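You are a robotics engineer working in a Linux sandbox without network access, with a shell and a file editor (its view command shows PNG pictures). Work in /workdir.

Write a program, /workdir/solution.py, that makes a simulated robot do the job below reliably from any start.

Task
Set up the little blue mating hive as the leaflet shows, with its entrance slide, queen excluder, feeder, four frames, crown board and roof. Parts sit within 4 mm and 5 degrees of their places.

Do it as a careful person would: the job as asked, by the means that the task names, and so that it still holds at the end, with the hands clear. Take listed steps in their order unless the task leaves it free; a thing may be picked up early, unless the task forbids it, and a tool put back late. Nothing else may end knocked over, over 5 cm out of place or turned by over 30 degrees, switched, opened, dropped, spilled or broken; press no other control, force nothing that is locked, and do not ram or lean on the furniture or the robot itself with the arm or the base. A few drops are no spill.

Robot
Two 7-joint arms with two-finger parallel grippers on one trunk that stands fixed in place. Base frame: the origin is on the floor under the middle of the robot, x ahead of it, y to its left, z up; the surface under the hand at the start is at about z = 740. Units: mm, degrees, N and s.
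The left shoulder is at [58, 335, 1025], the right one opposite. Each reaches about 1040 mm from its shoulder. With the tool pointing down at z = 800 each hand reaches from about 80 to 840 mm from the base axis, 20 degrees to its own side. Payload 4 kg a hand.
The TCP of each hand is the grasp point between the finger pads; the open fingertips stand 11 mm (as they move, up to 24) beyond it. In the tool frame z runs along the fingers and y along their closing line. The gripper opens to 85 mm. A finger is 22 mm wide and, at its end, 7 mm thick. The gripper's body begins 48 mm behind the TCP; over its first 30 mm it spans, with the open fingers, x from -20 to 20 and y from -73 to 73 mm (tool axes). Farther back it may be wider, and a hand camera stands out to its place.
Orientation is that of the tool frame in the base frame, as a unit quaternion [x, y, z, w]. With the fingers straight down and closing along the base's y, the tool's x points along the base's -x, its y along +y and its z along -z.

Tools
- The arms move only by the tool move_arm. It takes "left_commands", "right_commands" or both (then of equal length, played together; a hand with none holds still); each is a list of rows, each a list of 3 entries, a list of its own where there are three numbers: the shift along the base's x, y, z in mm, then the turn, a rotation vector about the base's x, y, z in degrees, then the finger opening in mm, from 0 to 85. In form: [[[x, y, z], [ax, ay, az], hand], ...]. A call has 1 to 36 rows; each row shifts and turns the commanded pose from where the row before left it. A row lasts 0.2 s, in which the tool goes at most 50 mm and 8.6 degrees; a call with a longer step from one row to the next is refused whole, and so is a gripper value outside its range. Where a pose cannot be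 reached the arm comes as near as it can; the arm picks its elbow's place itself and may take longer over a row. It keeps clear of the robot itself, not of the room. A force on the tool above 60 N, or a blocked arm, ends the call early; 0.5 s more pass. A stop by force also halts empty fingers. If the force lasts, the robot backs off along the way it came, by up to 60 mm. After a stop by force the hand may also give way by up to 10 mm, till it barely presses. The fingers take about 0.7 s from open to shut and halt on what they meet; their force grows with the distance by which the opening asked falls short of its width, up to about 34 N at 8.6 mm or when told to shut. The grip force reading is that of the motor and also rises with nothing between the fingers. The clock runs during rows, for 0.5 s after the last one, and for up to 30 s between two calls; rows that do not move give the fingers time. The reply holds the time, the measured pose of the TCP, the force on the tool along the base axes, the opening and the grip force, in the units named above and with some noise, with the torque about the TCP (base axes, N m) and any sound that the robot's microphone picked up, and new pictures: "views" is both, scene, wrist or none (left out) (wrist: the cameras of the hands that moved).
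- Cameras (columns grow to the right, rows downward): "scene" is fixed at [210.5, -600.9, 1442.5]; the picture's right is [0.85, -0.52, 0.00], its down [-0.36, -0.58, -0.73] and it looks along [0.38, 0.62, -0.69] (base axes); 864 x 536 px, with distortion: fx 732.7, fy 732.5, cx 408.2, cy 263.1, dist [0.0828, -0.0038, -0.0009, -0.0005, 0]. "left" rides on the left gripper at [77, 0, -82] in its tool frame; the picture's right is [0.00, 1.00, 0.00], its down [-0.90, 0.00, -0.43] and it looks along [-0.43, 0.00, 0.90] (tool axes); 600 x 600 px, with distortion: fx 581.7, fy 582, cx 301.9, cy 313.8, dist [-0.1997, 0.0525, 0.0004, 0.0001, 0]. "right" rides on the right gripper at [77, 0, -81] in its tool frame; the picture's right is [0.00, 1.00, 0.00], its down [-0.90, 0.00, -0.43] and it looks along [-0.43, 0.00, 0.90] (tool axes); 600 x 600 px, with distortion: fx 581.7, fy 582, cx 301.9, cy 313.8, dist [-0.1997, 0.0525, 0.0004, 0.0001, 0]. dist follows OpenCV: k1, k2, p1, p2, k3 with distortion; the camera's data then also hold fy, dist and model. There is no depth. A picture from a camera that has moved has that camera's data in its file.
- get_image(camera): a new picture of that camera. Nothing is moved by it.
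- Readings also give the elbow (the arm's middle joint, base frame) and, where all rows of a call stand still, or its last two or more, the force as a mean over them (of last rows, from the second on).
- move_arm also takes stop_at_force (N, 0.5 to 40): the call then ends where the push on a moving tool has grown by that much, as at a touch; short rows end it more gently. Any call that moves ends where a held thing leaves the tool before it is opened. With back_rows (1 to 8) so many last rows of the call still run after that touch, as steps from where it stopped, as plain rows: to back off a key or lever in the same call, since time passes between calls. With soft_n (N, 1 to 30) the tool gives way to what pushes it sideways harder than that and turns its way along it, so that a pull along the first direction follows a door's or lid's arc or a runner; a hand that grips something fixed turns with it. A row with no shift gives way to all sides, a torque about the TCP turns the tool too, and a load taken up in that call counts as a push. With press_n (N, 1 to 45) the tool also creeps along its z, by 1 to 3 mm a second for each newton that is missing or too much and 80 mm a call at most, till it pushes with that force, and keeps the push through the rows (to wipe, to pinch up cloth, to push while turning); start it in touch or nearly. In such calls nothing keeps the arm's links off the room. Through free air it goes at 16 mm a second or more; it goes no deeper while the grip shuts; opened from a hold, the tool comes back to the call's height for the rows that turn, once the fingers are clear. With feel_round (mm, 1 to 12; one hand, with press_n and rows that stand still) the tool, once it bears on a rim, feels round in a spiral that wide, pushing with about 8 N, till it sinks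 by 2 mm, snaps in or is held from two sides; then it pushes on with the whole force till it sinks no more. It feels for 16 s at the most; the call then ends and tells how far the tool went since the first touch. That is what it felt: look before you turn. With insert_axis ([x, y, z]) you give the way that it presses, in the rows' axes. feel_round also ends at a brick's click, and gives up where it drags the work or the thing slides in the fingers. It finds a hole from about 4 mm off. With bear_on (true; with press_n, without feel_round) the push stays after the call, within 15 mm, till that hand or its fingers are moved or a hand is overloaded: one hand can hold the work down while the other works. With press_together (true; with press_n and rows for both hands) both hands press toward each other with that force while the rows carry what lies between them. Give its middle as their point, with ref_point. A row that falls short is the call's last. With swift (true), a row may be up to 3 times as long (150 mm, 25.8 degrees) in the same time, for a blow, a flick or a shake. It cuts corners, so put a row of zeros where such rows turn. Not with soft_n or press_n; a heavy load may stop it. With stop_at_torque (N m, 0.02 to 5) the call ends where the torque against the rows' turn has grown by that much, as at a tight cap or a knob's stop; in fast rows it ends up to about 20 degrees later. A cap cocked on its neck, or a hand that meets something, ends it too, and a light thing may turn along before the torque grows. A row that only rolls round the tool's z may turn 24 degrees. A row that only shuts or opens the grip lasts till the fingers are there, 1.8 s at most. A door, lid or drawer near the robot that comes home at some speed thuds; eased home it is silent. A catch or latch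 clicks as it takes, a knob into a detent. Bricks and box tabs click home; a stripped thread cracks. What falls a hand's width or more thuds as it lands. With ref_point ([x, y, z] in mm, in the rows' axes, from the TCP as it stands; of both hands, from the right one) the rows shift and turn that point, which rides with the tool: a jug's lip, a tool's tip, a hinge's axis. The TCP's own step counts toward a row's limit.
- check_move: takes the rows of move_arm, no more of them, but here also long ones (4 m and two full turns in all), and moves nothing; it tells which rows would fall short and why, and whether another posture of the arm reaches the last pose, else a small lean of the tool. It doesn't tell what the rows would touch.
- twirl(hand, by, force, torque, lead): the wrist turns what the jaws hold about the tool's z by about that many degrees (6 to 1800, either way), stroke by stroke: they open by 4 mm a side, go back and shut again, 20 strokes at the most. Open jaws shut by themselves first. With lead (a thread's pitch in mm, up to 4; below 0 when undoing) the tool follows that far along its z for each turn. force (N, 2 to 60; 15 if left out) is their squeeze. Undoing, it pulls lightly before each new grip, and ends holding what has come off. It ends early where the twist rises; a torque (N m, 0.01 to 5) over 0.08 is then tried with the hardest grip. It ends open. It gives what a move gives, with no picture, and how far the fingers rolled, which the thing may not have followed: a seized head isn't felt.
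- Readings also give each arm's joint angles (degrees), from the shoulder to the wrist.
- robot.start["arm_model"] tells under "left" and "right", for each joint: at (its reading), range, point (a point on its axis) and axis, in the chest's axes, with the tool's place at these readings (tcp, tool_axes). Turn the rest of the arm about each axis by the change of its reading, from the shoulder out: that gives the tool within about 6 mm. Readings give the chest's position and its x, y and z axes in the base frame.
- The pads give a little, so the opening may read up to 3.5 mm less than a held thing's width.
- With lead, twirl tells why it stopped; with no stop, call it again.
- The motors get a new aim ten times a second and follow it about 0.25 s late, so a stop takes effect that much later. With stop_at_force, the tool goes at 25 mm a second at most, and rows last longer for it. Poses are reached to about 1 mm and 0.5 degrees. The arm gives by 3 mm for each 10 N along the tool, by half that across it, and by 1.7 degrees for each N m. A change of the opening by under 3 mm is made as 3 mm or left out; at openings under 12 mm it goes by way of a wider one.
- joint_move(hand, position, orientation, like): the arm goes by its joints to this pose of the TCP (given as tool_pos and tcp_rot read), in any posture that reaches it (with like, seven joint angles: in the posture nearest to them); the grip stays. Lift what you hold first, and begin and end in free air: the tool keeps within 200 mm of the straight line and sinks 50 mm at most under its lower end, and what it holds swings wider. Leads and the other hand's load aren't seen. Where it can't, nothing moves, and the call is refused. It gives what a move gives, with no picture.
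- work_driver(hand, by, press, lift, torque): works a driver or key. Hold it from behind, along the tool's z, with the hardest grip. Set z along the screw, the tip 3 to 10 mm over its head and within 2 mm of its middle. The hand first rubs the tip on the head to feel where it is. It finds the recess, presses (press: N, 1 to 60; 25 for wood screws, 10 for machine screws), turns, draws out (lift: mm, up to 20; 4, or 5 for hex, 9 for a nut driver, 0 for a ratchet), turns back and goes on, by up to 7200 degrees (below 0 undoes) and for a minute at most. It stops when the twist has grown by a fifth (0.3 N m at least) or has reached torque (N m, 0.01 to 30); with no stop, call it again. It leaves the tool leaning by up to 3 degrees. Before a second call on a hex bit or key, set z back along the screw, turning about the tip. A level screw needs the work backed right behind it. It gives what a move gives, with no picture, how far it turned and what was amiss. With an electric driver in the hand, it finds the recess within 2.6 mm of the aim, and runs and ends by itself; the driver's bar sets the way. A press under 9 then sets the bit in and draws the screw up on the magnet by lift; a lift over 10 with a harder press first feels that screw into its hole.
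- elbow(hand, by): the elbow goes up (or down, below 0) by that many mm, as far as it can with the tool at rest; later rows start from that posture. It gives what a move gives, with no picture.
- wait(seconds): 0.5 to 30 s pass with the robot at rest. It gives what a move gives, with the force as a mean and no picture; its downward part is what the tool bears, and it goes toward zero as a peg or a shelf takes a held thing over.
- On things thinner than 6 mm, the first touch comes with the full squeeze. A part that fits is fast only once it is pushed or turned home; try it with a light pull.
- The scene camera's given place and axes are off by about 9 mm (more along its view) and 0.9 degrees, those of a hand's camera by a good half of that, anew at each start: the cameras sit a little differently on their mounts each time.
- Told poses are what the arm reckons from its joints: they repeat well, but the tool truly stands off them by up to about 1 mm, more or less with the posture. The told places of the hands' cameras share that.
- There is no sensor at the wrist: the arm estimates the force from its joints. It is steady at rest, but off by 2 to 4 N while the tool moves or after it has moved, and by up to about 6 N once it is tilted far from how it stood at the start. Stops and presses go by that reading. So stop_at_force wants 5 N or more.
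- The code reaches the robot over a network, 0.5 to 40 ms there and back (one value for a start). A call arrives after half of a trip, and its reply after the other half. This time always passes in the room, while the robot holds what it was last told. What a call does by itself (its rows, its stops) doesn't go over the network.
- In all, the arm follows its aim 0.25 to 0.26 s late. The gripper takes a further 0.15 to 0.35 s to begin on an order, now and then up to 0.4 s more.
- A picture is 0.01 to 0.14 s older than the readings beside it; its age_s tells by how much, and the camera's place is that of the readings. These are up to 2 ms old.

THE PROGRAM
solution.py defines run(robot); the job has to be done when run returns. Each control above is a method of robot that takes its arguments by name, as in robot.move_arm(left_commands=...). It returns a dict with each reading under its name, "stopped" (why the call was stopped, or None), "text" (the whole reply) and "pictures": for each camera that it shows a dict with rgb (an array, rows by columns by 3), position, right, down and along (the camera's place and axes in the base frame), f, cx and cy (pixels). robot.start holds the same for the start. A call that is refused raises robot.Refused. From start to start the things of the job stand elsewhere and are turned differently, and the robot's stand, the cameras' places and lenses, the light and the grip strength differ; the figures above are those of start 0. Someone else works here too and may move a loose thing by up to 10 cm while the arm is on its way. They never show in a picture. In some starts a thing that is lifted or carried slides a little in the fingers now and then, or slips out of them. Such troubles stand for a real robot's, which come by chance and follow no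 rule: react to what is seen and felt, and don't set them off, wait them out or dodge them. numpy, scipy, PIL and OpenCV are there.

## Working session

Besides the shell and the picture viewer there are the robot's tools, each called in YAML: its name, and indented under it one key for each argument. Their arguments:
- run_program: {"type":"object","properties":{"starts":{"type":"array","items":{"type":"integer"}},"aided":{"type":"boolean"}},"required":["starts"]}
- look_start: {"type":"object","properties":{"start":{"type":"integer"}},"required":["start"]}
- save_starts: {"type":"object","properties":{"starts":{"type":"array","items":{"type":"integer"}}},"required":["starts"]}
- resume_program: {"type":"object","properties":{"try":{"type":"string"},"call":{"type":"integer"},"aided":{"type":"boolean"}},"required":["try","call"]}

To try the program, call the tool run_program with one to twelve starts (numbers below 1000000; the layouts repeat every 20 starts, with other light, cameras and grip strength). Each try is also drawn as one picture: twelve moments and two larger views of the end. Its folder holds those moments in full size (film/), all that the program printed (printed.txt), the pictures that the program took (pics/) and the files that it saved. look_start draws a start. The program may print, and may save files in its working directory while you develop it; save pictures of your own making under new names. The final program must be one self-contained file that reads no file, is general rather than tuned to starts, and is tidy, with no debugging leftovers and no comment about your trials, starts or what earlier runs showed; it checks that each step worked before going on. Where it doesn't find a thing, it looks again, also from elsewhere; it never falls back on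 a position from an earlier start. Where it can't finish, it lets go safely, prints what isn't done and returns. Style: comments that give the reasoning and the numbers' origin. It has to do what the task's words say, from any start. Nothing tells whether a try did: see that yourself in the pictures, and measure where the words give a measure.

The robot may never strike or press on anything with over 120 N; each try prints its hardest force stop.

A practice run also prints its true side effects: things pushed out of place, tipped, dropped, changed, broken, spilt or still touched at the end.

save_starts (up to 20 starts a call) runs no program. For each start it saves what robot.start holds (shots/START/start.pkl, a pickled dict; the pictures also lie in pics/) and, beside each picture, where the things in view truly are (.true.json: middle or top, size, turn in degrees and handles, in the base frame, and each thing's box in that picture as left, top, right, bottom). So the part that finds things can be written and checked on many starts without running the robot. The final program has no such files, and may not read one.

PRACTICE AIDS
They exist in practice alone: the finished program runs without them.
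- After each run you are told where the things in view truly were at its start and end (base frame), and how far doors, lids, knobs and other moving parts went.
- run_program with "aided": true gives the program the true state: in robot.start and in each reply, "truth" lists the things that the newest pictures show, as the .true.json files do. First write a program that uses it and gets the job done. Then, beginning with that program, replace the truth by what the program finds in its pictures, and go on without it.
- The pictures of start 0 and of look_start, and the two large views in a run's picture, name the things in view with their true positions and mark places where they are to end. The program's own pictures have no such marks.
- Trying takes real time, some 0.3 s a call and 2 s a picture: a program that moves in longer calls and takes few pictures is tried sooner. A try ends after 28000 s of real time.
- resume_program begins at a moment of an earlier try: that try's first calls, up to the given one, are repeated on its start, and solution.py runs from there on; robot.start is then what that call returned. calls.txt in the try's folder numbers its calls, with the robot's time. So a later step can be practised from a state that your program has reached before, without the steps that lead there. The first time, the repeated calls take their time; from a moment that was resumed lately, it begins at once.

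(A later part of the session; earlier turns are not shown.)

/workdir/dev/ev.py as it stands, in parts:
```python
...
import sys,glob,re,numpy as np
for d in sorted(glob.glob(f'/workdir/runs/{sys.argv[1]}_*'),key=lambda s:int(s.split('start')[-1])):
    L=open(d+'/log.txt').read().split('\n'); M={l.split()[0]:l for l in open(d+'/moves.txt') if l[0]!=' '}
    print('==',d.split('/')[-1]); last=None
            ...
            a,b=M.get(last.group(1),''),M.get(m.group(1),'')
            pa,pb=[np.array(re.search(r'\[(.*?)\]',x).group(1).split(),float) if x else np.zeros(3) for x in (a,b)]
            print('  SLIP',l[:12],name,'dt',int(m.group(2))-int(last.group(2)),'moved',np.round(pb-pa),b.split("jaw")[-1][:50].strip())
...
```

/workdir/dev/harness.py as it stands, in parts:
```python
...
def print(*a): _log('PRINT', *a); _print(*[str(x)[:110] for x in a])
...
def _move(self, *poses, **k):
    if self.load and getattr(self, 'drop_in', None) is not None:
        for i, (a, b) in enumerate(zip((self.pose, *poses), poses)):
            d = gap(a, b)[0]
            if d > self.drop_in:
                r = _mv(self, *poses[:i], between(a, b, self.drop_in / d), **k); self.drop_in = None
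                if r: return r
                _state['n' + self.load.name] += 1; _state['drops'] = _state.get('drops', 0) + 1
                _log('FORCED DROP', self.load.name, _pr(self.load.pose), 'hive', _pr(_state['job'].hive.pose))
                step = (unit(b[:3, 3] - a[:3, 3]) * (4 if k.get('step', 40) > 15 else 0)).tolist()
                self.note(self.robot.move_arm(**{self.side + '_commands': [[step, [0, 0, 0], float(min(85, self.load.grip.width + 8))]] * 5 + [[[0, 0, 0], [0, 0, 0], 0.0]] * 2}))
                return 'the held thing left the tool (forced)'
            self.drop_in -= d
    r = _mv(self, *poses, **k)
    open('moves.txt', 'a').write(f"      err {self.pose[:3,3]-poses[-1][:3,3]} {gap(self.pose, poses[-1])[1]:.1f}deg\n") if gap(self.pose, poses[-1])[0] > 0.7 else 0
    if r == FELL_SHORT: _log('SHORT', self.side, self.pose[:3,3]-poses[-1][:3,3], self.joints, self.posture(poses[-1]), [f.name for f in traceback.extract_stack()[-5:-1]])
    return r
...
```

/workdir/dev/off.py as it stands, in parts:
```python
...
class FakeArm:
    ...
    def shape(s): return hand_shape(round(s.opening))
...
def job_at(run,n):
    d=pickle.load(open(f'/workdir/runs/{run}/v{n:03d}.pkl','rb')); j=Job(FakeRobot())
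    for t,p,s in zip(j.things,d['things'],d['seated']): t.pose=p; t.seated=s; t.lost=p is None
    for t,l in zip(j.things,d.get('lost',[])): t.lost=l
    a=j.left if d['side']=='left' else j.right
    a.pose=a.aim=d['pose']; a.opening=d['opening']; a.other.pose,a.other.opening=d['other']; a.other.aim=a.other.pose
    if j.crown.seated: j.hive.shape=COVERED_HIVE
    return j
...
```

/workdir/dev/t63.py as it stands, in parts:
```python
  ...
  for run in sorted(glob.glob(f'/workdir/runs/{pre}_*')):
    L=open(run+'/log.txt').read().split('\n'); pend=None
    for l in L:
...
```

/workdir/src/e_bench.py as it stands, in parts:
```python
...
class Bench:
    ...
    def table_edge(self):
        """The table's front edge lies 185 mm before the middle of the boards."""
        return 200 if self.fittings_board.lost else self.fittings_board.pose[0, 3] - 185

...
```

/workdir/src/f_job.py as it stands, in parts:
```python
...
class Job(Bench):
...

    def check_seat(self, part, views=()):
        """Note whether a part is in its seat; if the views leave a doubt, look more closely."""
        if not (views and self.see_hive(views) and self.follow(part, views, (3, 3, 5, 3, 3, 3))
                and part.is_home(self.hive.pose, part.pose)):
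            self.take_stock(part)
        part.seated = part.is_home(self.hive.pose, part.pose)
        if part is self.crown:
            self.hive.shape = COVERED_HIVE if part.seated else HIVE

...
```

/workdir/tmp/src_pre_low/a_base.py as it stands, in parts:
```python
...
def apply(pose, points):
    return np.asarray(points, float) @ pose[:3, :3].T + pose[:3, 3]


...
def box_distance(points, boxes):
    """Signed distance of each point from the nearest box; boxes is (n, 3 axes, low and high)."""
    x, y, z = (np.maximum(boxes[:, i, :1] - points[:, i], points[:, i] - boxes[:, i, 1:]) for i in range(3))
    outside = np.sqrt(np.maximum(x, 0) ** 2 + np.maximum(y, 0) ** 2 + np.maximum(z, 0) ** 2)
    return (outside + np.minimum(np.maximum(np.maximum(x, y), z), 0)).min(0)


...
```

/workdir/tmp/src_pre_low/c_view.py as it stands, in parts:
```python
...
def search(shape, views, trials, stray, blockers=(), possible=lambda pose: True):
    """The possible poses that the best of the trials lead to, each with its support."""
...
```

```bash
cd /workdir/dev && cat > t73.py <<'EOF'
"""state at each loss of a held thing"""
from off import *
import re
for run in sorted(glob.glob(f'/workdir/runs/{sys.argv[1]}_*')):
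    L=open(run+'/log.txt').read().split('\n'); M={l.split()[0]:l for l in open(run+'/moves.txt') if l[0]!=' '}; v=0
    for i,l in enumerate(L):
        m=re.search(r' v(\d+) ',l)
        if m: v=int(m.group(1))
        if 'STOP' in l and 'left the tool' in l:
            c=re.match(r'\[(\d+)',l).group(1); j=job_at(os.path.basename(run),v)
            P=np.array(re.search(r'\[(.*?)\]',M[c]).group(1).split(),float)
            name=[x for x in L[:i] if 'shut_on' in x and 'opening' in x][-1].split('shut_on ')[1].split(' opening')[0]
            near=sorted((round(float(box_distance(apply(inv(t.pose),[P]),t.shape.boxes)[0])),t.name) for t in j.things if not t.lost)[:3]
            nxt=next((x for x in L[i:] if 'check_seat' in x),''); k=L.index(nxt); last=[x for x in L[i:k] if 'OK  '+name in x][-1:]
            print(os.path.basename(run),c,name,'tcp',P-(0,0,740),'edge',round(P[0]-j.table_edge()),near,M[c].split('F')[1][:16],'->',last and last[0].split(name)[1][:38])
EOF
python3 t73.py 030
```

```text
030_start72 75 entrance slide tcp [446.   35.  120.8] edge 97 [(90, 'feeder'), (101, 'hive'), (144, 'fittings board')] [-1.9  1.8 -1.6] ->  (384.2 -6.7 757.5 y136.0 l90.1) 0.89/
030_start72 129 entrance slide tcp [465.2 165.4 132.1] edge 116 [(26, 'entrance slide'), (85, 'hive'), (140, 'roof')] [-0.3 -2.   0.3] ->  (481.5 191.3 743.0 y-45.9 l84.6) 0.92
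030_start72 360 frame tcp [599.6  33.7 226.6] edge 251 [(119, 'feeder'), (119, 'hive'), (120, 'queen excluder')] [-0.2 -2.1  0.6] ->  (599.2 -23.3 864.0 y-88.5 l93.0) 0.94
030_start72 405 frame tcp [482.8  67.3 171.9] edge 134 [(82, 'frame'), (88, 'hive'), (100, 'queen excluder')] [-3.   3.6 -2.1] ->  (446.5 125.0 745.2 y-45.5 l88.2) 0.95
030_start74 93 entrance slide tcp [522.1  37.7 139.3] edge 121 [(56, 'hive'), (167, 'roof'), (176, 'parts board')] [-1.7 -1.  -2.4] ->  (420.9 -143.0 741.7 y104.6 l69.5) 0.9
030_start74 344 frame tcp [ 634.9 -142.5  226.5] edge 233 [(120, 'hive'), (127, 'feeder'), (155, 'queen excluder')] [-0.5 -0.9  0.5] ->  (625.0 -169.1 744.5 y90.2 l37.4) 0.92
030_start74 370 frame tcp [ 573.9 -332.8   73.4] edge 172 [(65, 'fittings board'), (172, 'frame'), (225, 'hive')] [-1.6  1.2  0.4] ->  (554.0 -274.5 762.0 y-21.0 l86.2) 0.9
030_start80 121 entrance slide tcp [ 522.4 -262.1  133.6] edge 152 [(63, 'frame'), (75, 'frame'), (89, 'queen excluder')] [-2.3  1.4  0.9] ->  (467.5 -203.5 749.3 y78.5 l69.8) 0.89
030_start80 373 frame tcp [ 619.  -159.3  137.7] edge 249 [(42, 'frame'), (59, 'frame'), (101, 'frame')] [0.6 1.8 1.8] op ->  (611.2 -160.1 746.7 y-87.9 l0.2) 0.97
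030_start82 357 frame tcp [526.7 -41.3 146.7] edge 225 [(-1, 'frame'), (42, 'frame'), (44, 'queen excluder')] [ 1.3  0.3 -1. ] ->  (527.8 -42.1 761.9 y-89.8 l0.3) 0.94/
```

View /workdir/runs/030_start72/film.png

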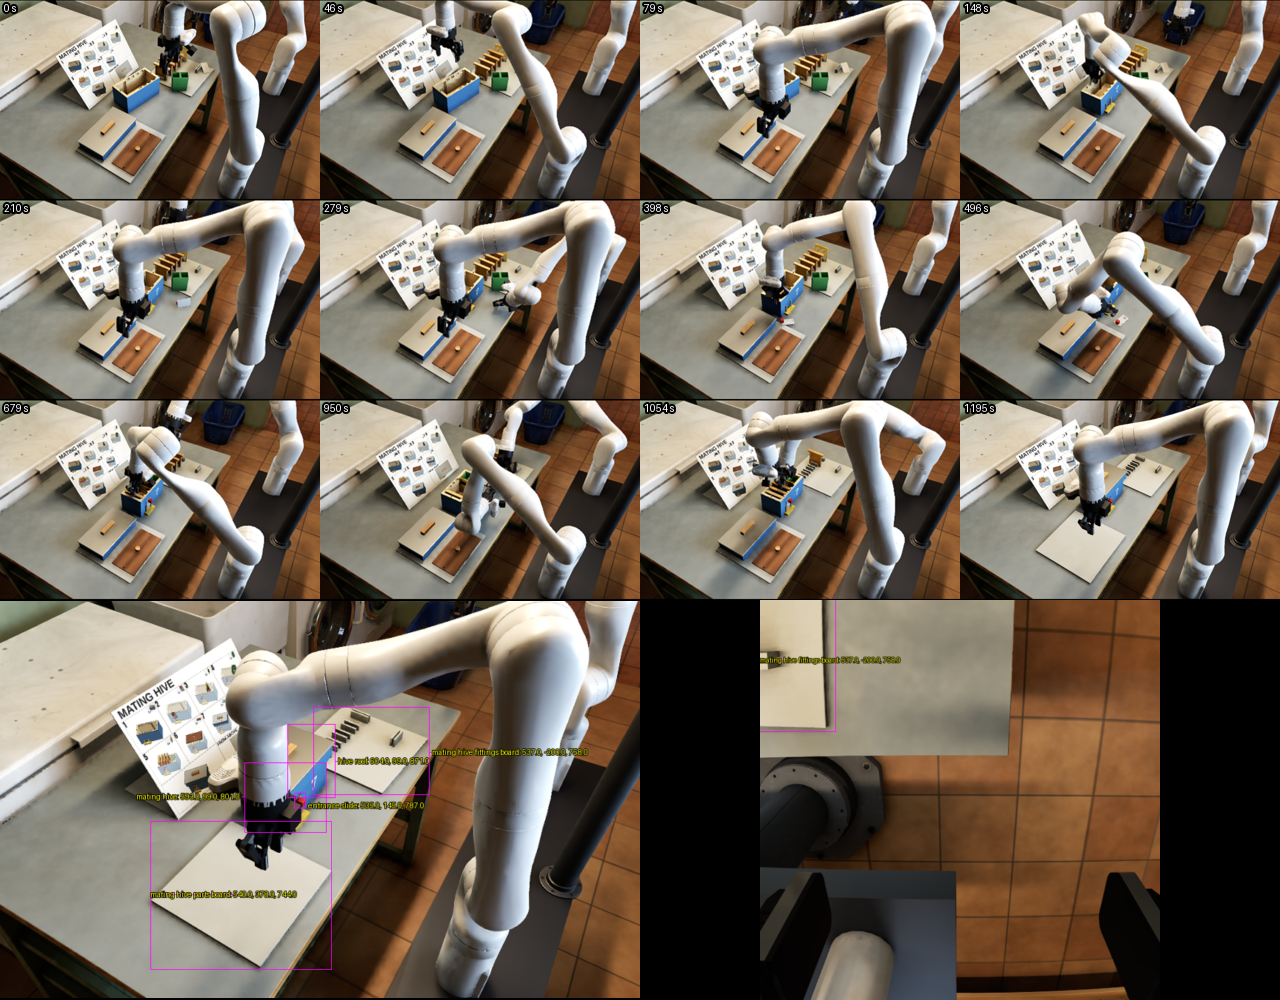

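```bash
cd /workdir && wc -l src/*.py && cat dev/build.sh && cat src/f_job.py
```

```text
   129 src/a_base.py
   276 src/b_shapes.py
   410 src/c_view.py
   190 src/d_arm.py
   367 src/e_bench.py
   643 src/f_job.py
  2015 total
#!/bin/bash
# build.sh [dev main file]: with a file, appends the logging harness and that file
cd /workdir
cat src/[a-z]_*.py > solution.py
if [ -n "$1" ]; then cat dev/harness.py >> solution.py; [ "$1" != "-" ] && cat "$1" >> solution.py; cat dev/harness_end.py >> solution.py; fi
python3 -m py_compile solution.py && wc -l solution.py


# ---------------------------------------------------------------- the job

STAND_OFF = 50.0    # from this far back along its fingers a hand has its last look at a thing


def wedges(grip):
    """An excluder that lies flat can only be taken by its edges, 1 mm wider than the open fingers."""
    return grip.width > grip.opening


@functools.lru_cache(maxsize=None)
def fits(shape, number):
    """Whether the open hand can reach this grip on the bare thing."""
    grip = GRIPS[shape][number]
    return wedges(grip) or all(
        clearance(hand_shape(grip.opening), backed(grip.tool, back), [(shape, np.eye(4))]) > 1.5
        for back in (-0.5, 15, 30))


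def lies_flat(part):
    return part.shape in (EXCLUDER, FRAME) and abs(part.pose[2, 0]) > 0.95


def tool_lean(tool):
    return 180 - lean_of(tool)


class Job(Bench):
    """Picks the parts up, passes them to the other hand where needed, and sets them in."""

    # ------------------------------------------------------------ choosing grips

    def grips_on(self, thing, pose, arms):
        """(arm, grip) for a thing at a pose, the best first: upright and well within reach."""
        ranked = []
        for arm, (number, grip) in itertools.product(arms, enumerate(GRIPS[thing.shape])):
            tool = pose @ grip.tool
            if tool_lean(tool) < 66:
                spare = arm.spare(tool, backed(tool, STAND_OFF), lifted(tool, 40))
                if spare > 3:
                    cost = (grip.cost + tool_lean(tool) / 2 + max(0, 25 - spare)
                            + norm(tool[:2, 3] - arm.shoulder[:2]) / 25
                            + sum(25 for bad in thing.tried if np.less(gap(tool, bad), (12, 25)).all()))
                    ranked.append((cost, number, arm))
        for _, number, arm in sorted(ranked, key=lambda r: r[0]):
            if fits(thing.shape, number):
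                yield arm, GRIPS[thing.shape][number]

    def can_pick(self, arm, thing, grip, margin):
        tool = thing.pose @ grip.tool
        low = apply(thing.pose, thing.shape.corners)[:, 2].min()
        sideways = (-10, 4) if wedges(grip) else (0,)   # the hand's travel in wedge_on
        return (arm.spare(lifted(tool, max(0, self.top() - low) * (thing is not self.hive))) > 2
                and self.room(tool, round(grip.width), thing) > min(margin, 1.2)
                and all(self.room(tool @ shift(0, y, 0), grip.opening, thing) > min(margin, 2) for y in sideways)
                and all(self.room(backed(tool, back), grip.opening, thing) > margin
                        for back in (6, 20, STAND_OFF)))

    def release_height(self, part, tool, width):
        """How far over its seat a part is let go by a tool that would end at this pose, or None.

        A finger would wedge between a frame and its neighbour or the end wall. So a frame is let
        go once its lugs are in their notches, 11 mm deep, and then pressed home from above.
        """
        if part.shape is FRAME:
            return next((up for up in range(12) if self.room(lifted(tool, up), round(width) + 5, part) > 0.3), None)
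        return 0 if min(self.room(lifted(tool, up), round(width), part) for up in (0, 20)) > -1 else None

    def seat_for(self, arm, part, tool, width):
        """The seat to which an arm can bring a part that it holds with this tool pose, or None."""
        # A plan needs some reach to spare, as the part will sit a little differently in the hand.
        best, most = None, 0 if arm.load is part else 8
        for seat in part.seats(self.hive.pose):
            spare = arm.spare(*[pose @ tool for pose in (seat, *part.lining_up(self.hive.pose, seat))])
            distance, angle = gap(seat, part.pose)
            if arm.load is part and angle < 90 and spare > (4 if distance < 130 else 10):
                spare += 100    # no need to turn it round, least of all once it is lined up
            if spare > most and tool_lean(seat @ tool) < 66 and self.release_height(part, seat @ tool, width) is not None:
                best, most = seat, spare
        return best

    def seating_grips(self, arm, part):
        """The grips with which an arm can set a part in, the best first."""
        choices = joined(self.grips_on(part, seat, [arm]) for seat in part.seats(self.hive.pose))
        return [grip for _, grip in choices if self.seat_for(arm, part, grip.tool, grip.width) is not None]

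    def meeting(self, giver, part, held, grips):
        """Where the other hand can take a held part over, and with which of the grips; or None."""
        taker, tool = giver.other, held.tool
        holding = [(hand_shape(round(held.width)), tool), (hand_shape(held.opening), tool)]
        # Not over the open hive, out of which a dropped part is hard to get.
        spots = self.open_spots()
        spots = spots[(np.abs(spots[:, 1] - self.hive.pose[1, 3] + 120) < 220)
                      & (box_distance(apply(inv(self.hive.pose), np.c_[spots, np.full(len(spots), BOARD + 50)]),
                                      HIVE.boxes + (-25, 25)) > 25)
                      & (spots[:, 0] < self.hive.pose[0, 3] + 20)]
        costs = self.crowding(part, spots) / 6
        for grip in grips:
            # The two wrists need at least 55 degrees between them.
            if tool[:3, 2] @ grip.tool[:3, 2] > 0.57 or any(
                    clearance(hand_shape(grip.opening), backed(grip.tool, back), holding) < 5
                    for back in (0, 20, STAND_OFF)):
                continue
            # The hands meet like a V, each from its own side.
            down, across = tool[:3, 2] + grip.tool[:3, 2], tool[:3, 2] - grip.tool[:3, 2]
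            vee = tool_pose((0, 0, 0), -Z, -giver.sign * Y) @ inv(
                tool_pose(grip.tool[:3, 3], down + 1e-3 * X, across))
            ranked, random = [], np.random.default_rng(0)
            for spot in random.integers(len(spots), size=900):
                height = random.uniform(70, 280)
                pose = nudge(np.r_[spots[spot], TABLE + height, random.uniform(-1, 1, 3) * (25, 40, 60)]) @ vee
                tools = [backed(pose @ hand, back) for hand in (tool, grip.tool) for back in (0, STAND_OFF)]
                spare = min(giver.spare(*tools[:2]), taker.spare(*tools[2:]))
                if spare > 8:
                    # A dropped part bounces about as far as it has fallen.
                    risk = height / (spots[spot, 0] - self.table_edge())
                    ranked.append((costs[spot] + 30 * risk + height / 12 - min(spare, 20), pose, tools))
            for _, pose, tools in sorted(ranked, key=lambda r: r[0]):
                if (clearance(part.shape, pose, self.scene(part)) > 20
                        and apply(pose, part.shape.corners)[:, 2].min() > TABLE + 20
                        and all(self.room(hand, 52, part) > 20 for hand in tools)):
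                    return pose, grip
        return None

    def choose_grip(self, part, *margins):
        """The best (arm, grip) for a part, or None; one with no change of hands comes first."""
        choices = list(self.grips_on(part, part.pose, self.arms))
        seating_grips = functools.lru_cache()(self.seating_grips)
        for margin in margins:
            for arm, grip in choices:
                if (self.seat_for(arm, part, grip.tool, grip.width) is not None
                        and self.can_pick(arm, part, grip, margin)):
                    return arm, grip
            for arm, grip in choices:
                if (self.can_pick(arm, part, grip, margin)
                        and self.meeting(arm, part, grip, seating_grips(arm.other, part))):
                    return arm, grip
        return None

    def choose_frame(self, part):
        """The frames are alike: for a seat take one that is in it or in the way, else any free one."""
        def rank(frame):
            aside = np.abs(apply(inv(self.hive.pose) @ frame.pose, FRAME.middle)[:2]) > (115, 62)
            free = any(self.can_pick(arm, frame, grip, 1.5)
                       for arm, grip in self.grips_on(frame, frame.pose, self.arms))
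            return not part.is_home(self.hive.pose, frame.pose), aside.any(), not free, lean_of(frame.pose) < 10

        best = min((frame for frame in self.frames if not frame.seated), key=rank)
        part.pose, best.pose = best.pose, part.pose
        part.seated = part.is_home(self.hive.pose, part.pose)

    def strokes(self, part, way, length):
        """Poses from and to which shut fingers can shift a part, were nothing else in the way.

        They push at its side or, if it lies flat, drag it from above.
        """
        hand, itself = hand_shape(0), [(part.shape, part.pose)]
        centre = apply(part.pose, part.shape.skin.mean(0))
        low = apply(part.pose, part.shape.corners)[:, 2].min()

        def clear_of_it(tool, away):
            return next(d for d in range(0, 200, 2) if clearance(hand, shift(d * away) @ tool, itself) > 1)

        for lean, roll in itertools.product((0, 20, -20), (90, -90, 0, 180)):
            tool = turn(np.cross(way, Z), lean) @ tool_pose((0, 0, 0), -Z, way) @ turn(Z, roll)
            tips = apply(tool, hand.corners)[:, 2].min()
            tool[:3, 3] = (*(centre - fingertip(0) * tool[:3, 2])[:2], low + 3 - tips)
            if lies_flat(part):
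                for under in (tool, shift(28 * way) @ tool):
                    start = lifted(under, clear_of_it(under, Z))
                    yield start, shift(length * way) @ start
            else:
                for inside in (tool, lifted(tool, 8)):
                    back = clear_of_it(inside, -way)
                    # The fingers must meet a side of the part, not ride up a flat slope.
                    if back and back - clear_of_it(lifted(inside, 4), -way) <= 4:
                        yield shift(-(back + 4) * way) @ inside, shift((length - back) * way) @ inside

    def pusher(self, part, way, length):
        """An arm and a stroke of its fingers that shifts a part so far, or None."""
        for start, end in self.strokes(part, way, length):
            poses = [backed(start, STAND_OFF), backed(start, 20), backed(end, 20),
                     *(between(start, end, t) for t in np.linspace(0, 1, 5))]
            # A push that would begin where an earlier one did has not moved the part.
            if (all(gap(start, before)[0] > 15 for before in part.tried)
                    and all(self.room(pose, 0, part) > 2 for pose in poses)):
                for arm in self.arms[::1 if start[1, 3] > 0 else -1]:
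                    if arm.spare(*poses, arm.over(start, self.top())) > 5:
                        return arm, start, end
        return None

    def choose_push(self, part, anyhow):
        """The push that brings a part most into the open, or None. If anyhow, it need not gain."""
        centre, others = apply(part.pose, part.shape.middle), self.scene(part)
        # Raised by 4 mm, the part is clear of what it lies on, but not of a board's edge.
        free = lifted(part.pose, 4)
        least = min(clearance(part.shape, free, others), 2) - 1.5
        spots = self.open_spots()
        low, high = np.minimum(spots.min(0) - (25, 0), centre[:2]), np.maximum(spots.max(0) + (25, 0), centre[:2])
        ranked = []
        for heading in range(0, 360, 15):
            way = turn(Z, heading)[:3, 0]
            for length in range(10, 130, 10):
                end = (centre + length * way)[:2]
                if ((end < low) | (end > high)).any() or clearance(
                        part.shape, shift(length * way) @ free, others) < least:
                    break
                ranked.append((self.crowding(part, [end])[0] + abs(length - 60 * anyhow) / 12, way, length))
        now = self.crowding(part, [centre])[0]
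        pushes = (self.pusher(part, way, length)
                  for cost, way, length in sorted(ranked, key=lambda r: r[0]) if cost < now or anyhow)
        return next(filter(None, pushes), None)

    # ------------------------------------------------------------ gripping and letting go

    def wedge_on(self, arm, tool, grip):
        """One finger goes down beside the excluder and nudges it; the other is then pressed down
        over its far edge with 15 N, as the arm yields 3 mm for each 10 N. The sprung fingers hold
        it by themselves, and a squeeze would pop it out. Returns why it failed, or None."""
        for side in (1, -1) * 3:
            tip = shift(0, 42.5 * side, fingertip(85))
            over, beside, *press = [
                tool @ shift(0, side * aside, down) @ tip @ turn(X, side * roll) @ inv(tip)
                for aside, down, roll in ((3, -10, 4), (3, 2.2, 4), (-2, 2.2, 4), (-5, 2.2, 0), (-6, 9, 0))]
            tool = tool @ shift(0, -6 * side, 0)
            stopped = arm.feel_to(over)
            if stopped:
                return stopped
            arm.feel_to(beside, step=2)
            arm.move(beside, *press, backed(tool, -2.5), backed(tool, 14), step=1.5, swing=1)
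            if arm.holds(grip.width):
                return None
        return 'the fingers did not get over its edges'

    def pinch(self, arm, tool, grip):
        """Go in, shut the fingers and check the width that they hold. Returns why it failed, or None."""
        stopped = arm.feel_to(tool, step=5)
        if stopped and gap(arm.pose, tool)[0] > 3:
            return stopped
        arm.grip(0)
        held = arm.opening
        if arm.holds(grip.width) and held < grip.width + 3.5:
            return None
        arm.grip(grip.opening)
        return f'the fingers held {held} mm'

    def shut_on(self, arm, thing, grip):
        """Take hold of a thing from the stand-off."""
        tool = thing.pose @ grip.tool
        arm.settle(backed(tool, STAND_OFF))
        arm.move(backed(tool, 32), step=10)
        failed = self.wedge_on(arm, tool, grip) if wedges(grip) else self.pinch(arm, tool, grip)
        if failed:
            thing.tried.append(tool)
            arm.move(backed(arm.pose, STAND_OFF), step=15)
            raise Trouble(f'the grip on the {thing.name} failed: {failed}')
        # The fingers have pushed the thing to the middle between them.
        thing.in_hand, thing.grip, arm.load = inv(grip.tool), grip, thing

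    def pick(self, arm, thing, grip):
        arm.jaw = grip.opening if arm.pose[2, 3] > self.top() + 25 else arm.jaw
        self.go(arm, backed(thing.pose @ grip.tool, STAND_OFF))
        if abs(arm.opening - grip.opening) > 3:
< truncated lines 280-354 >
...     self.let_go(giver, held.opening)
        giver.move(backed(giver.pose, 60))
        self.rest(giver)
        self.check_hold(taker)
        return taker

    # ------------------------------------------------------------ setting a part in

    def watch(self, arm, part, seat):
        """Let the other hand look along the hive at the place where this one works."""
        hive, other = self.hive.pose, arm.other
        poses = [seat, *part.lining_up(hive, seat)]
        avoid = [(hand_shape(50), pose @ inv(part.in_hand)) for pose in poses]
        avoid += [(part.shape, pose) for pose in poses]
        point = apply(hive, (part.seat[0, 3] / 2, part.seat[1, 3], RIM + 20))
        self.take_viewpoint(other, point, 320, other.sign * 110, 50, avoid)

    def measure(self, arm, part):
        """See how a held part stands to the hive. False if the hive was found elsewhere."""
        self.check_hold(arm)
        views = [arm.view(), arm.other.view()]
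        if not self.see_hive(views):
            return False
        self.see_in_hand(arm, part, views)
        return True

    def line_up(self, arm, part, stage):
        """Bring a held part to one of its leads by sight, and return its seat."""
        for _ in range(5):
            still_there = self.measure(arm, part)
            seat = self.seat_for(arm, part, inv(part.in_hand), part.grip.width)
            if not still_there or seat is None:
                return None
            goal = part.lining_up(self.hive.pose, seat)[stage]
            distance, angle = gap(part.pose, goal)
            if distance > 15 or angle > 10:
                self.go(arm, goal @ inv(part.in_hand))
                self.watch(arm, part, seat)
            arm.settle(goal @ inv(part.in_hand))
            if distance < 4 and angle < 2.5:
                return seat
        raise Trouble(f'the {part.name} could not be lined up')

    def press_frame(self, arm, seat):
        """Let a frame go into its notches, and level it there with the shut fingers."""
        frame, arm.load = arm.load, None
        top = apply(seat, (0, 0, 89))
        tool = backed(tool_pose(top, -Z, np.cross(arm.pose[:3, 1], -Z)), fingertip(0))
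        if arm.spare(tool, backed(tool, 60)) < 0:
            tool = backed(make_pose(arm.pose[:3, :3], top), fingertip(0))   # a leaning hand reaches farther
        arm.grip(frame.grip.width + 5)
        arm.move(backed(arm.pose, 15), lifted(tool, 15), step=8)
        arm.grip(0)
        arm.feel_to(lifted(tool, -3))
        frame.pose = seat

    def set_in(self, arm, part):
        """Line a held part up, lower it until it bears on its seat, and let go."""
        for _ in range(4):
            seat = self.seat_for(arm, part, inv(part.in_hand), part.grip.width)
            if seat is None:
                raise Trouble(f'the {arm.side} arm cannot reach the seat of the {part.name}')
            for stage in range(len(part.lead)):
                tool = part.lining_up(self.hive.pose, seat)[stage] @ inv(part.in_hand)
                if stage == 0:
                    self.go(arm, tool)
                    self.watch(arm, part, seat)
                else:
                    arm.feel_to(tool, step=5)
                seat = self.line_up(arm, part, stage)
                if seat is None:
                    break
            else:
                height, hand = part.lead[-1][2], inv(part.in_hand)
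                arm.settle(lifted(seat, height) @ hand)
                above = self.release_height(part, seat @ hand, part.grip.width)
                stopped = arm.feel_to(lifted(seat, above or -2) @ hand)
                self.check_hold(arm)
                if part.pose[2, 3] - seat[2, 3] < above + 2.5:
                    if part.shape is FRAME:
                        self.press_frame(arm, seat)
                    self.let_go(arm, arm.jaw if part.shape is FRAME else part.grip.width + 16)
                    return
                print(f'The {part.name} did not go home: {stopped}')
                arm.move(lifted(seat, height) @ hand, step=8)
        raise Trouble(f'the {part.name} would not go in')

    def check_seat(self, part, views=()):
        """Note whether a part is in its seat; if the views leave a doubt, look more closely."""
        if not (views and self.see_hive(views) and self.follow(part, views, (3, 3, 5, 3, 3, 3))
                and part.is_home(self.hive.pose, part.pose)):
            self.take_stock(part)
        part.seated = part.is_home(self.hive.pose, part.pose)
        if part is self.crown:
            self.hive.shape = COVERED_HIVE if part.seated else HIVE

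    def review(self):
        """Make sure that the topmost parts in the hive are still in their seats."""
        point = self.hive.pose[:3, 3] + RIM * Z
        views = self.look(self.nearer_arm(point), point, 300, *STEEP_VIEWS)
        for part in [self.crown] if self.crown.seated else self.frames:
            if part.seated:
                self.hive.shape = HIVE
                self.check_seat(part, views)

    def loosen(self, part, anyhow=False):
        """Bring a part into the open, by any grip or else by a push. False if neither is possible."""
        for arm, grip in self.grips_on(part, part.pose, self.arms):
            if not wedges(grip) and self.can_pick(arm, part, grip, 1.5):
                self.take(arm, part, grip)
                self.set_aside(arm)
                break
        else:
            push = self.choose_push(part, anyhow) if lean_of(part.pose) > 20 else None
            if not push:
                return False
            self.push(part, *push)
        self.find(part)
        return True

    def fetch(self, part):
        """Pick a part up and return the arm; None if something had to be moved first."""
        choice = self.choose_grip(part, 4, 1.5)
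        if not choice and self.loosen(part):
            return None
        # As a last resort the fingers may graze something: they give, and a touch stops them.
        choice = choice or self.choose_grip(part, -2)
        if choice:
            self.take(choice[0], part, choice[1])
            return choice[0]
        near = [other for other in self.parts if other is not part and not other.seated
                and clearance(other.shape, other.pose, [(part.shape, part.pose)]) < 40]
        if any(self.loosen(other) for other in near) or self.loosen(part, anyhow=True):
            return None
        raise Trouble(f'no grip was found for the {part.name}')

    def fit(self, part):
        """One go at setting a part in, from the table or from the hand that still holds it."""
        arm = self.holder(part)
        if not arm and part in self.frames:
            self.choose_frame(part)
        if not arm and not part.seated:
            arm = self.fetch(part)
        if arm:
            if self.seat_for(arm, part, inv(part.in_hand), part.grip.width) is None:
                arm = self.hand_over(arm, part)
            self.set_in(arm, part)
            self.check_seat(part, [arm.view(), arm.other.view()])

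    # ------------------------------------------------------------ turning the hive

    def work_place(self):
        """Between the boards, with the entrance toward the robot.

        It stands well back from the table's edge, so that a dropped slide stays on the table, but
        both its ends are within 720 mm of a shoulder, where a nearly upright hand still reaches.
        """
        right, left = self.fittings_board.pose, self.parts_board.pose
        y = (right[1, 3] + left[1, 3]) / 2
        across = max(y + 76 - self.right.shoulder[1], self.left.shoulder[1] - y)
        x = max(470, min(right[0, 3] + 40, self.right.shoulder[0] + np.sqrt(720 ** 2 - across ** 2)))
        others = self.scene(self.hive)
        places = [flat(x + back, y + aside, TABLE, -90)
                  for back in (-90, -60, -30, 0, 30) for aside in range(-40, 41, 10)]
        return max(places, key=lambda place: min(clearance(HIVE, place, others[:2]), 12) * 3
                   + min(clearance(ROOF, lifted(place, 60), others[2:]), 30)
                   - abs(place[0, 3] - x) / 8 - abs(place[1, 3] - y / 2) / 20)

    def carrying(self, goal):
        """An arm, a grip and the hive's poses on a way to the goal, as low as the things allow."""
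        start, others = self.hive.pose, self.scene(self.hive)
        angle = wrap(yaw_of(goal) - yaw_of(start))
        middle = (self.fittings_board.pose[:3, 3] + self.parts_board.pose[:3, 3]) / 2
        pivots = [goal[:2, 3], start[:2, 3], middle[:2], middle[:2] - (60, 0)]
        choices = [choice for choice in self.grips_on(self.hive, start, self.arms)
                   if self.can_pick(choice[0], self.hive, choice[1], 4)]
        for height, pivot, swing in itertools.product(
                (20, 50, 118), pivots, (angle, angle - 360 * np.sign(angle))):
            corners = [(*start[:2, 3], 0), (*pivot, 0), (*pivot, swing), (*goal[:2, 3], swing)]
            way = [flat(x, y, TABLE + height, yaw_of(start) + turned)
                   for a, b in zip(corners, corners[1:]) if a != b for x, y, turned in
                   np.linspace(a, b, 2 + int(max(norm(np.subtract(a, b)[:2]) / 20, abs(a[2] - b[2]) / 6)))]
            # It may start close to something, but must not come closer than that.
            least = min(8, clearance(HIVE, way[0], others) - 1)
            if all(clearance(HIVE, pose, others) > least for pose in way):
                for arm, grip in choices:
                    joints, spare = zip(*[arm.posture(pose @ grip.tool) for pose in way])
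                    if min(spare) > 3 and np.abs(np.diff(joints, axis=0)).max() < 30:
                        return arm, grip, way
        raise Trouble('no way was found to turn the hive round')

    def turn_hive(self):
        """Stand the hive where both hands reach it well, with its entrance in view."""
        goal = self.work_place()
        distance, angle = gap(self.hive.pose, goal)
        self.hive.seated = distance < 30 and angle < 15 and lean_of(self.hive.pose) < 1
        if self.hive.seated:
            return
        arm, grip, way = self.carrying(goal)
        self.pick(arm, self.hive, grip)
        stopped = arm.move(*[pose @ grip.tool for pose in way], step=12, swing=6)
        self.check_hold(arm)
        if stopped:
            raise Trouble(f'carrying the hive failed: {stopped}')
        self.put_down(arm)
        self.hive.pose = flat(*self.hive.pose[:2, 3], TABLE, yaw_of(self.hive.pose))
        if not self.confirm(self.hive):
            self.find(self.hive)

    # ------------------------------------------------------------ the whole job

    def put_down(self, arm):
        """Lower a load until it bears on something, and let go."""
        thing = arm.load
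        low = apply(thing.pose, thing.shape.corners)[:, 2].min()
        arm.feel_to(lifted(arm.pose, TABLE - 1 - low))
        self.let_go(arm, thing.grip.opening)

    def set_aside(self, arm):
        """Put a part down on a free spot near by. Chance has a say, so that two goes differ."""
        part, spots = arm.load, self.open_spots()
        centre = apply(part.pose, part.shape.middle)
        height = BOARD + 10 + centre[2] - apply(part.pose, part.shape.corners)[:, 2].min()
        costs = self.crowding(part, spots) + norm(spots - centre[:2], axis=1) / 25
        ranked = [(cost + abs(yaw) / 30 + self.random.uniform(0, 4), (*spot, height, yaw))
                  for cost, spot in zip(costs, spots) for yaw in range(-150, 181, 30)]
        others = self.scene(part, self.fittings_board, self.parts_board)
        for margin, (_, place) in itertools.product((45, 9), sorted(ranked)):
            pose = flat(*place) @ shift(-centre) @ part.pose
            tool = pose @ inv(part.in_hand)
            if (arm.spare(tool, arm.over(tool, self.top())) > 10 and clearance(part.shape, pose, others) > margin
                    and self.room(tool, part.grip.opening, part) > 6
                    and clearance(part.shape, pose, self.scene(part)) > 9):
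                self.go(arm, tool)
                break
        self.put_down(arm)

    def holder(self, thing):
        """The arm that still holds a thing, or None."""
        return next((arm for arm in self.arms if arm.load is thing and arm.holds(thing.grip.width)), None)

    def recover(self, thing, afresh):
        """After trouble: keep the part in the hand unless starting afresh, else see where it lies."""
        missing = [thing]
        for arm in self.arms:
            if not arm.load:
                continue
            missing.append(arm.load)
            if not arm.holds(arm.load.grip.width):
                arm.grip(arm.load.grip.width)
                arm.load = None
            elif arm.load is self.hive:
                self.put_down(arm)
            elif arm.load is not thing or (afresh and not wedges(thing.grip)):
                self.set_aside(arm)
            else:
                arm.move(arm.over(arm.pose, self.top()), step=8, stop_at_force=2 * TOUCH)
        for other in self.things:
            if (other.lost or other in missing) and not self.holder(other):
                self.check_seat(other) if other in self.parts else self.find(other)
        if afresh and thing.seat is not None and thing.seat[2, 3] > 12:
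            self.review()

    def set_up(self):
        """Work on the first step that is not done. Every third trouble starts that step afresh."""
        goes, troubles, troubled = collections.Counter(), collections.Counter(), False
        while thing := next((t for t in [self.hive, *self.parts] if not t.seated), None):
            goes[thing] += 1
            if goes[thing] > 24:
                raise GiveUp(f'the {thing.name} could not be put in its place')
            try:
                if troubled:
                    self.recover(thing, afresh=troubles[thing] % 3 == 0)
                elif thing is self.hive:
                    self.turn_hive()
                else:
                    self.fit(thing)
                troubled = False
            except Trouble as trouble:
                print(f'Trying again: {trouble}')
                troubles[thing], troubled = troubles[thing] + 1, True

    def withdraw(self):
        """Put down what is still held, and take both hands out of the way."""
        for arm in self.arms:
            try:
                if arm.load and self.holder(arm.load):
                    self.put_down(arm) if arm.load is self.hive else self.set_aside(arm)
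                self.rest(arm)
            except Trouble as trouble:
                print(f'While withdrawing: {trouble}')
                if arm.load:
                    self.put_down(arm)


def run(robot):
    job = Job(robot)
    try:
        job.survey()
        job.set_up()
        print('The hive is set up.')
    except (Trouble, GiveUp) as trouble:
        print(f'Stopped: {trouble}. Not in place:', ', '.join(p.name for p in job.parts if not p.seated))
    job.withdraw()
```

```bash
cd /workdir && sed -n 278,358p src/f_job.py
```

```text
    def last_look(self, arm, thing):
        """Someone may have moved the thing while the hand was on its way."""
        # One picture tells little about height and lean, so these stay nearly as they were.
        spread = (4, 4, 0.3, 0.1, 0.1, 3) if lean_of(thing.pose) < 5 else (1.5, 1.5, 1.5, 1, 1, 1)
        # If it was missed before and then found in the same place, it just shows badly from here.
        doubted = thing.missed_at is not None and gap(thing.missed_at, thing.pose)[0] < 12
        if not self.follow(thing, [arm.view()], spread) and not doubted:
            thing.missed_at = thing.pose
            raise Trouble(f'the {thing.name} is not where it was')

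    def push(self, part, arm, start, end):
        arm.grip(0)
        self.go(arm, backed(start, STAND_OFF))
        self.last_look(arm, part)
        part.tried.append(start)
        if lies_flat(part):
            arm.feel_to(lifted(start, -5), step=5)
            arm.move(end @ inv(start) @ arm.pose, step=5, press_n=6)
        elif not arm.feel_to(start, step=5):
            arm.feel_to(end, step=5)
        arm.move(lifted(between(arm.pose, start, 0.03), 6), backed(arm.pose, STAND_OFF), step=12)
        part.pose = shift(*(end - start)[:2, 3], 0) @ part.pose

    def let_go(self, arm, opening):
        """Open the fingers and draw them back from the thing."""
        arm.load = None
        if opening != arm.jaw:
            arm.grip(opening)
        arm.move(backed(arm.pose, 25), step=8)
        arm.move(backed(arm.pose, 35), step=18)

    def check_hold(self, arm):
        if not arm.holds(arm.load.grip.width):
            raise Trouble(f'the {arm.load.name} has slipped out')

    def see_in_hand(self, arm, part, views):
        """Find how a held part sits in the fingers."""
        # Between flat pads it can slide along them and turn about their closing line, no more.
        closing = np.abs(part.in_hand[1, :3])
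        found = []
        for size in (2, 10, 18, 30):
            spread = np.r_[2 + size * (1 - closing), 2 + 1.5 * size * closing]
            found.append(track(part.shape, views, part.pose, spread, self.scene(part)))
            if found[-1][1][0] > 0.85:
                break
        # A wider search has to do clearly better, as it has more ways to agree by chance.
        best = np.argmax([merit(fit) - 0.02 * i for i, fit in enumerate(found)])
        if not self.accept(part, *found[best], expected=True):
            raise Trouble(f'the {part.name} was not seen in the hand')
        part.in_hand = inv(arm.pose) @ part.pose

    def hand_over(self, giver, part):
        taker, held = giver.other, part.grip._replace(tool=inv(part.in_hand))
        plan = self.meeting(giver, part, held, self.seating_grips(taker, part))
        if not plan:
            raise Trouble(f'the {part.name} cannot be passed to the other hand')
        pose, grip = plan
        self.go(giver, pose @ inv(part.in_hand))
        taker.jaw = grip.opening
        self.go(taker, backed(part.pose @ grip.tool, STAND_OFF))
        self.see_in_hand(giver, part, [taker.view(), giver.view()])
        self.shut_on(taker, part, grip)
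        self.let_go(giver, held.opening)
        giver.move(backed(giver.pose, 60))
        self.rest(giver)
        self.check_hold(taker)
        return taker

    # ------------------------------------------------------------ setting a part in

    def watch(self, arm, part, seat):
        """Let the other hand look along the hive at the place where this one works."""
        hive, other = self.hive.pose, arm.other
        poses = [seat, *part.lining_up(hive, seat)]
        avoid = [(hand_shape(50), pose @ inv(part.in_hand)) for pose in poses]
        avoid += [(part.shape, pose) for pose in poses]
        point = apply(hive, (part.seat[0, 3] / 2, part.seat[1, 3], RIM + 20))
        self.take_viewpoint(other, point, 320, other.sign * 110, 50, avoid)

    def measure(self, arm, part):
        """See how a held part stands to the hive. False if the hive was found elsewhere."""
```

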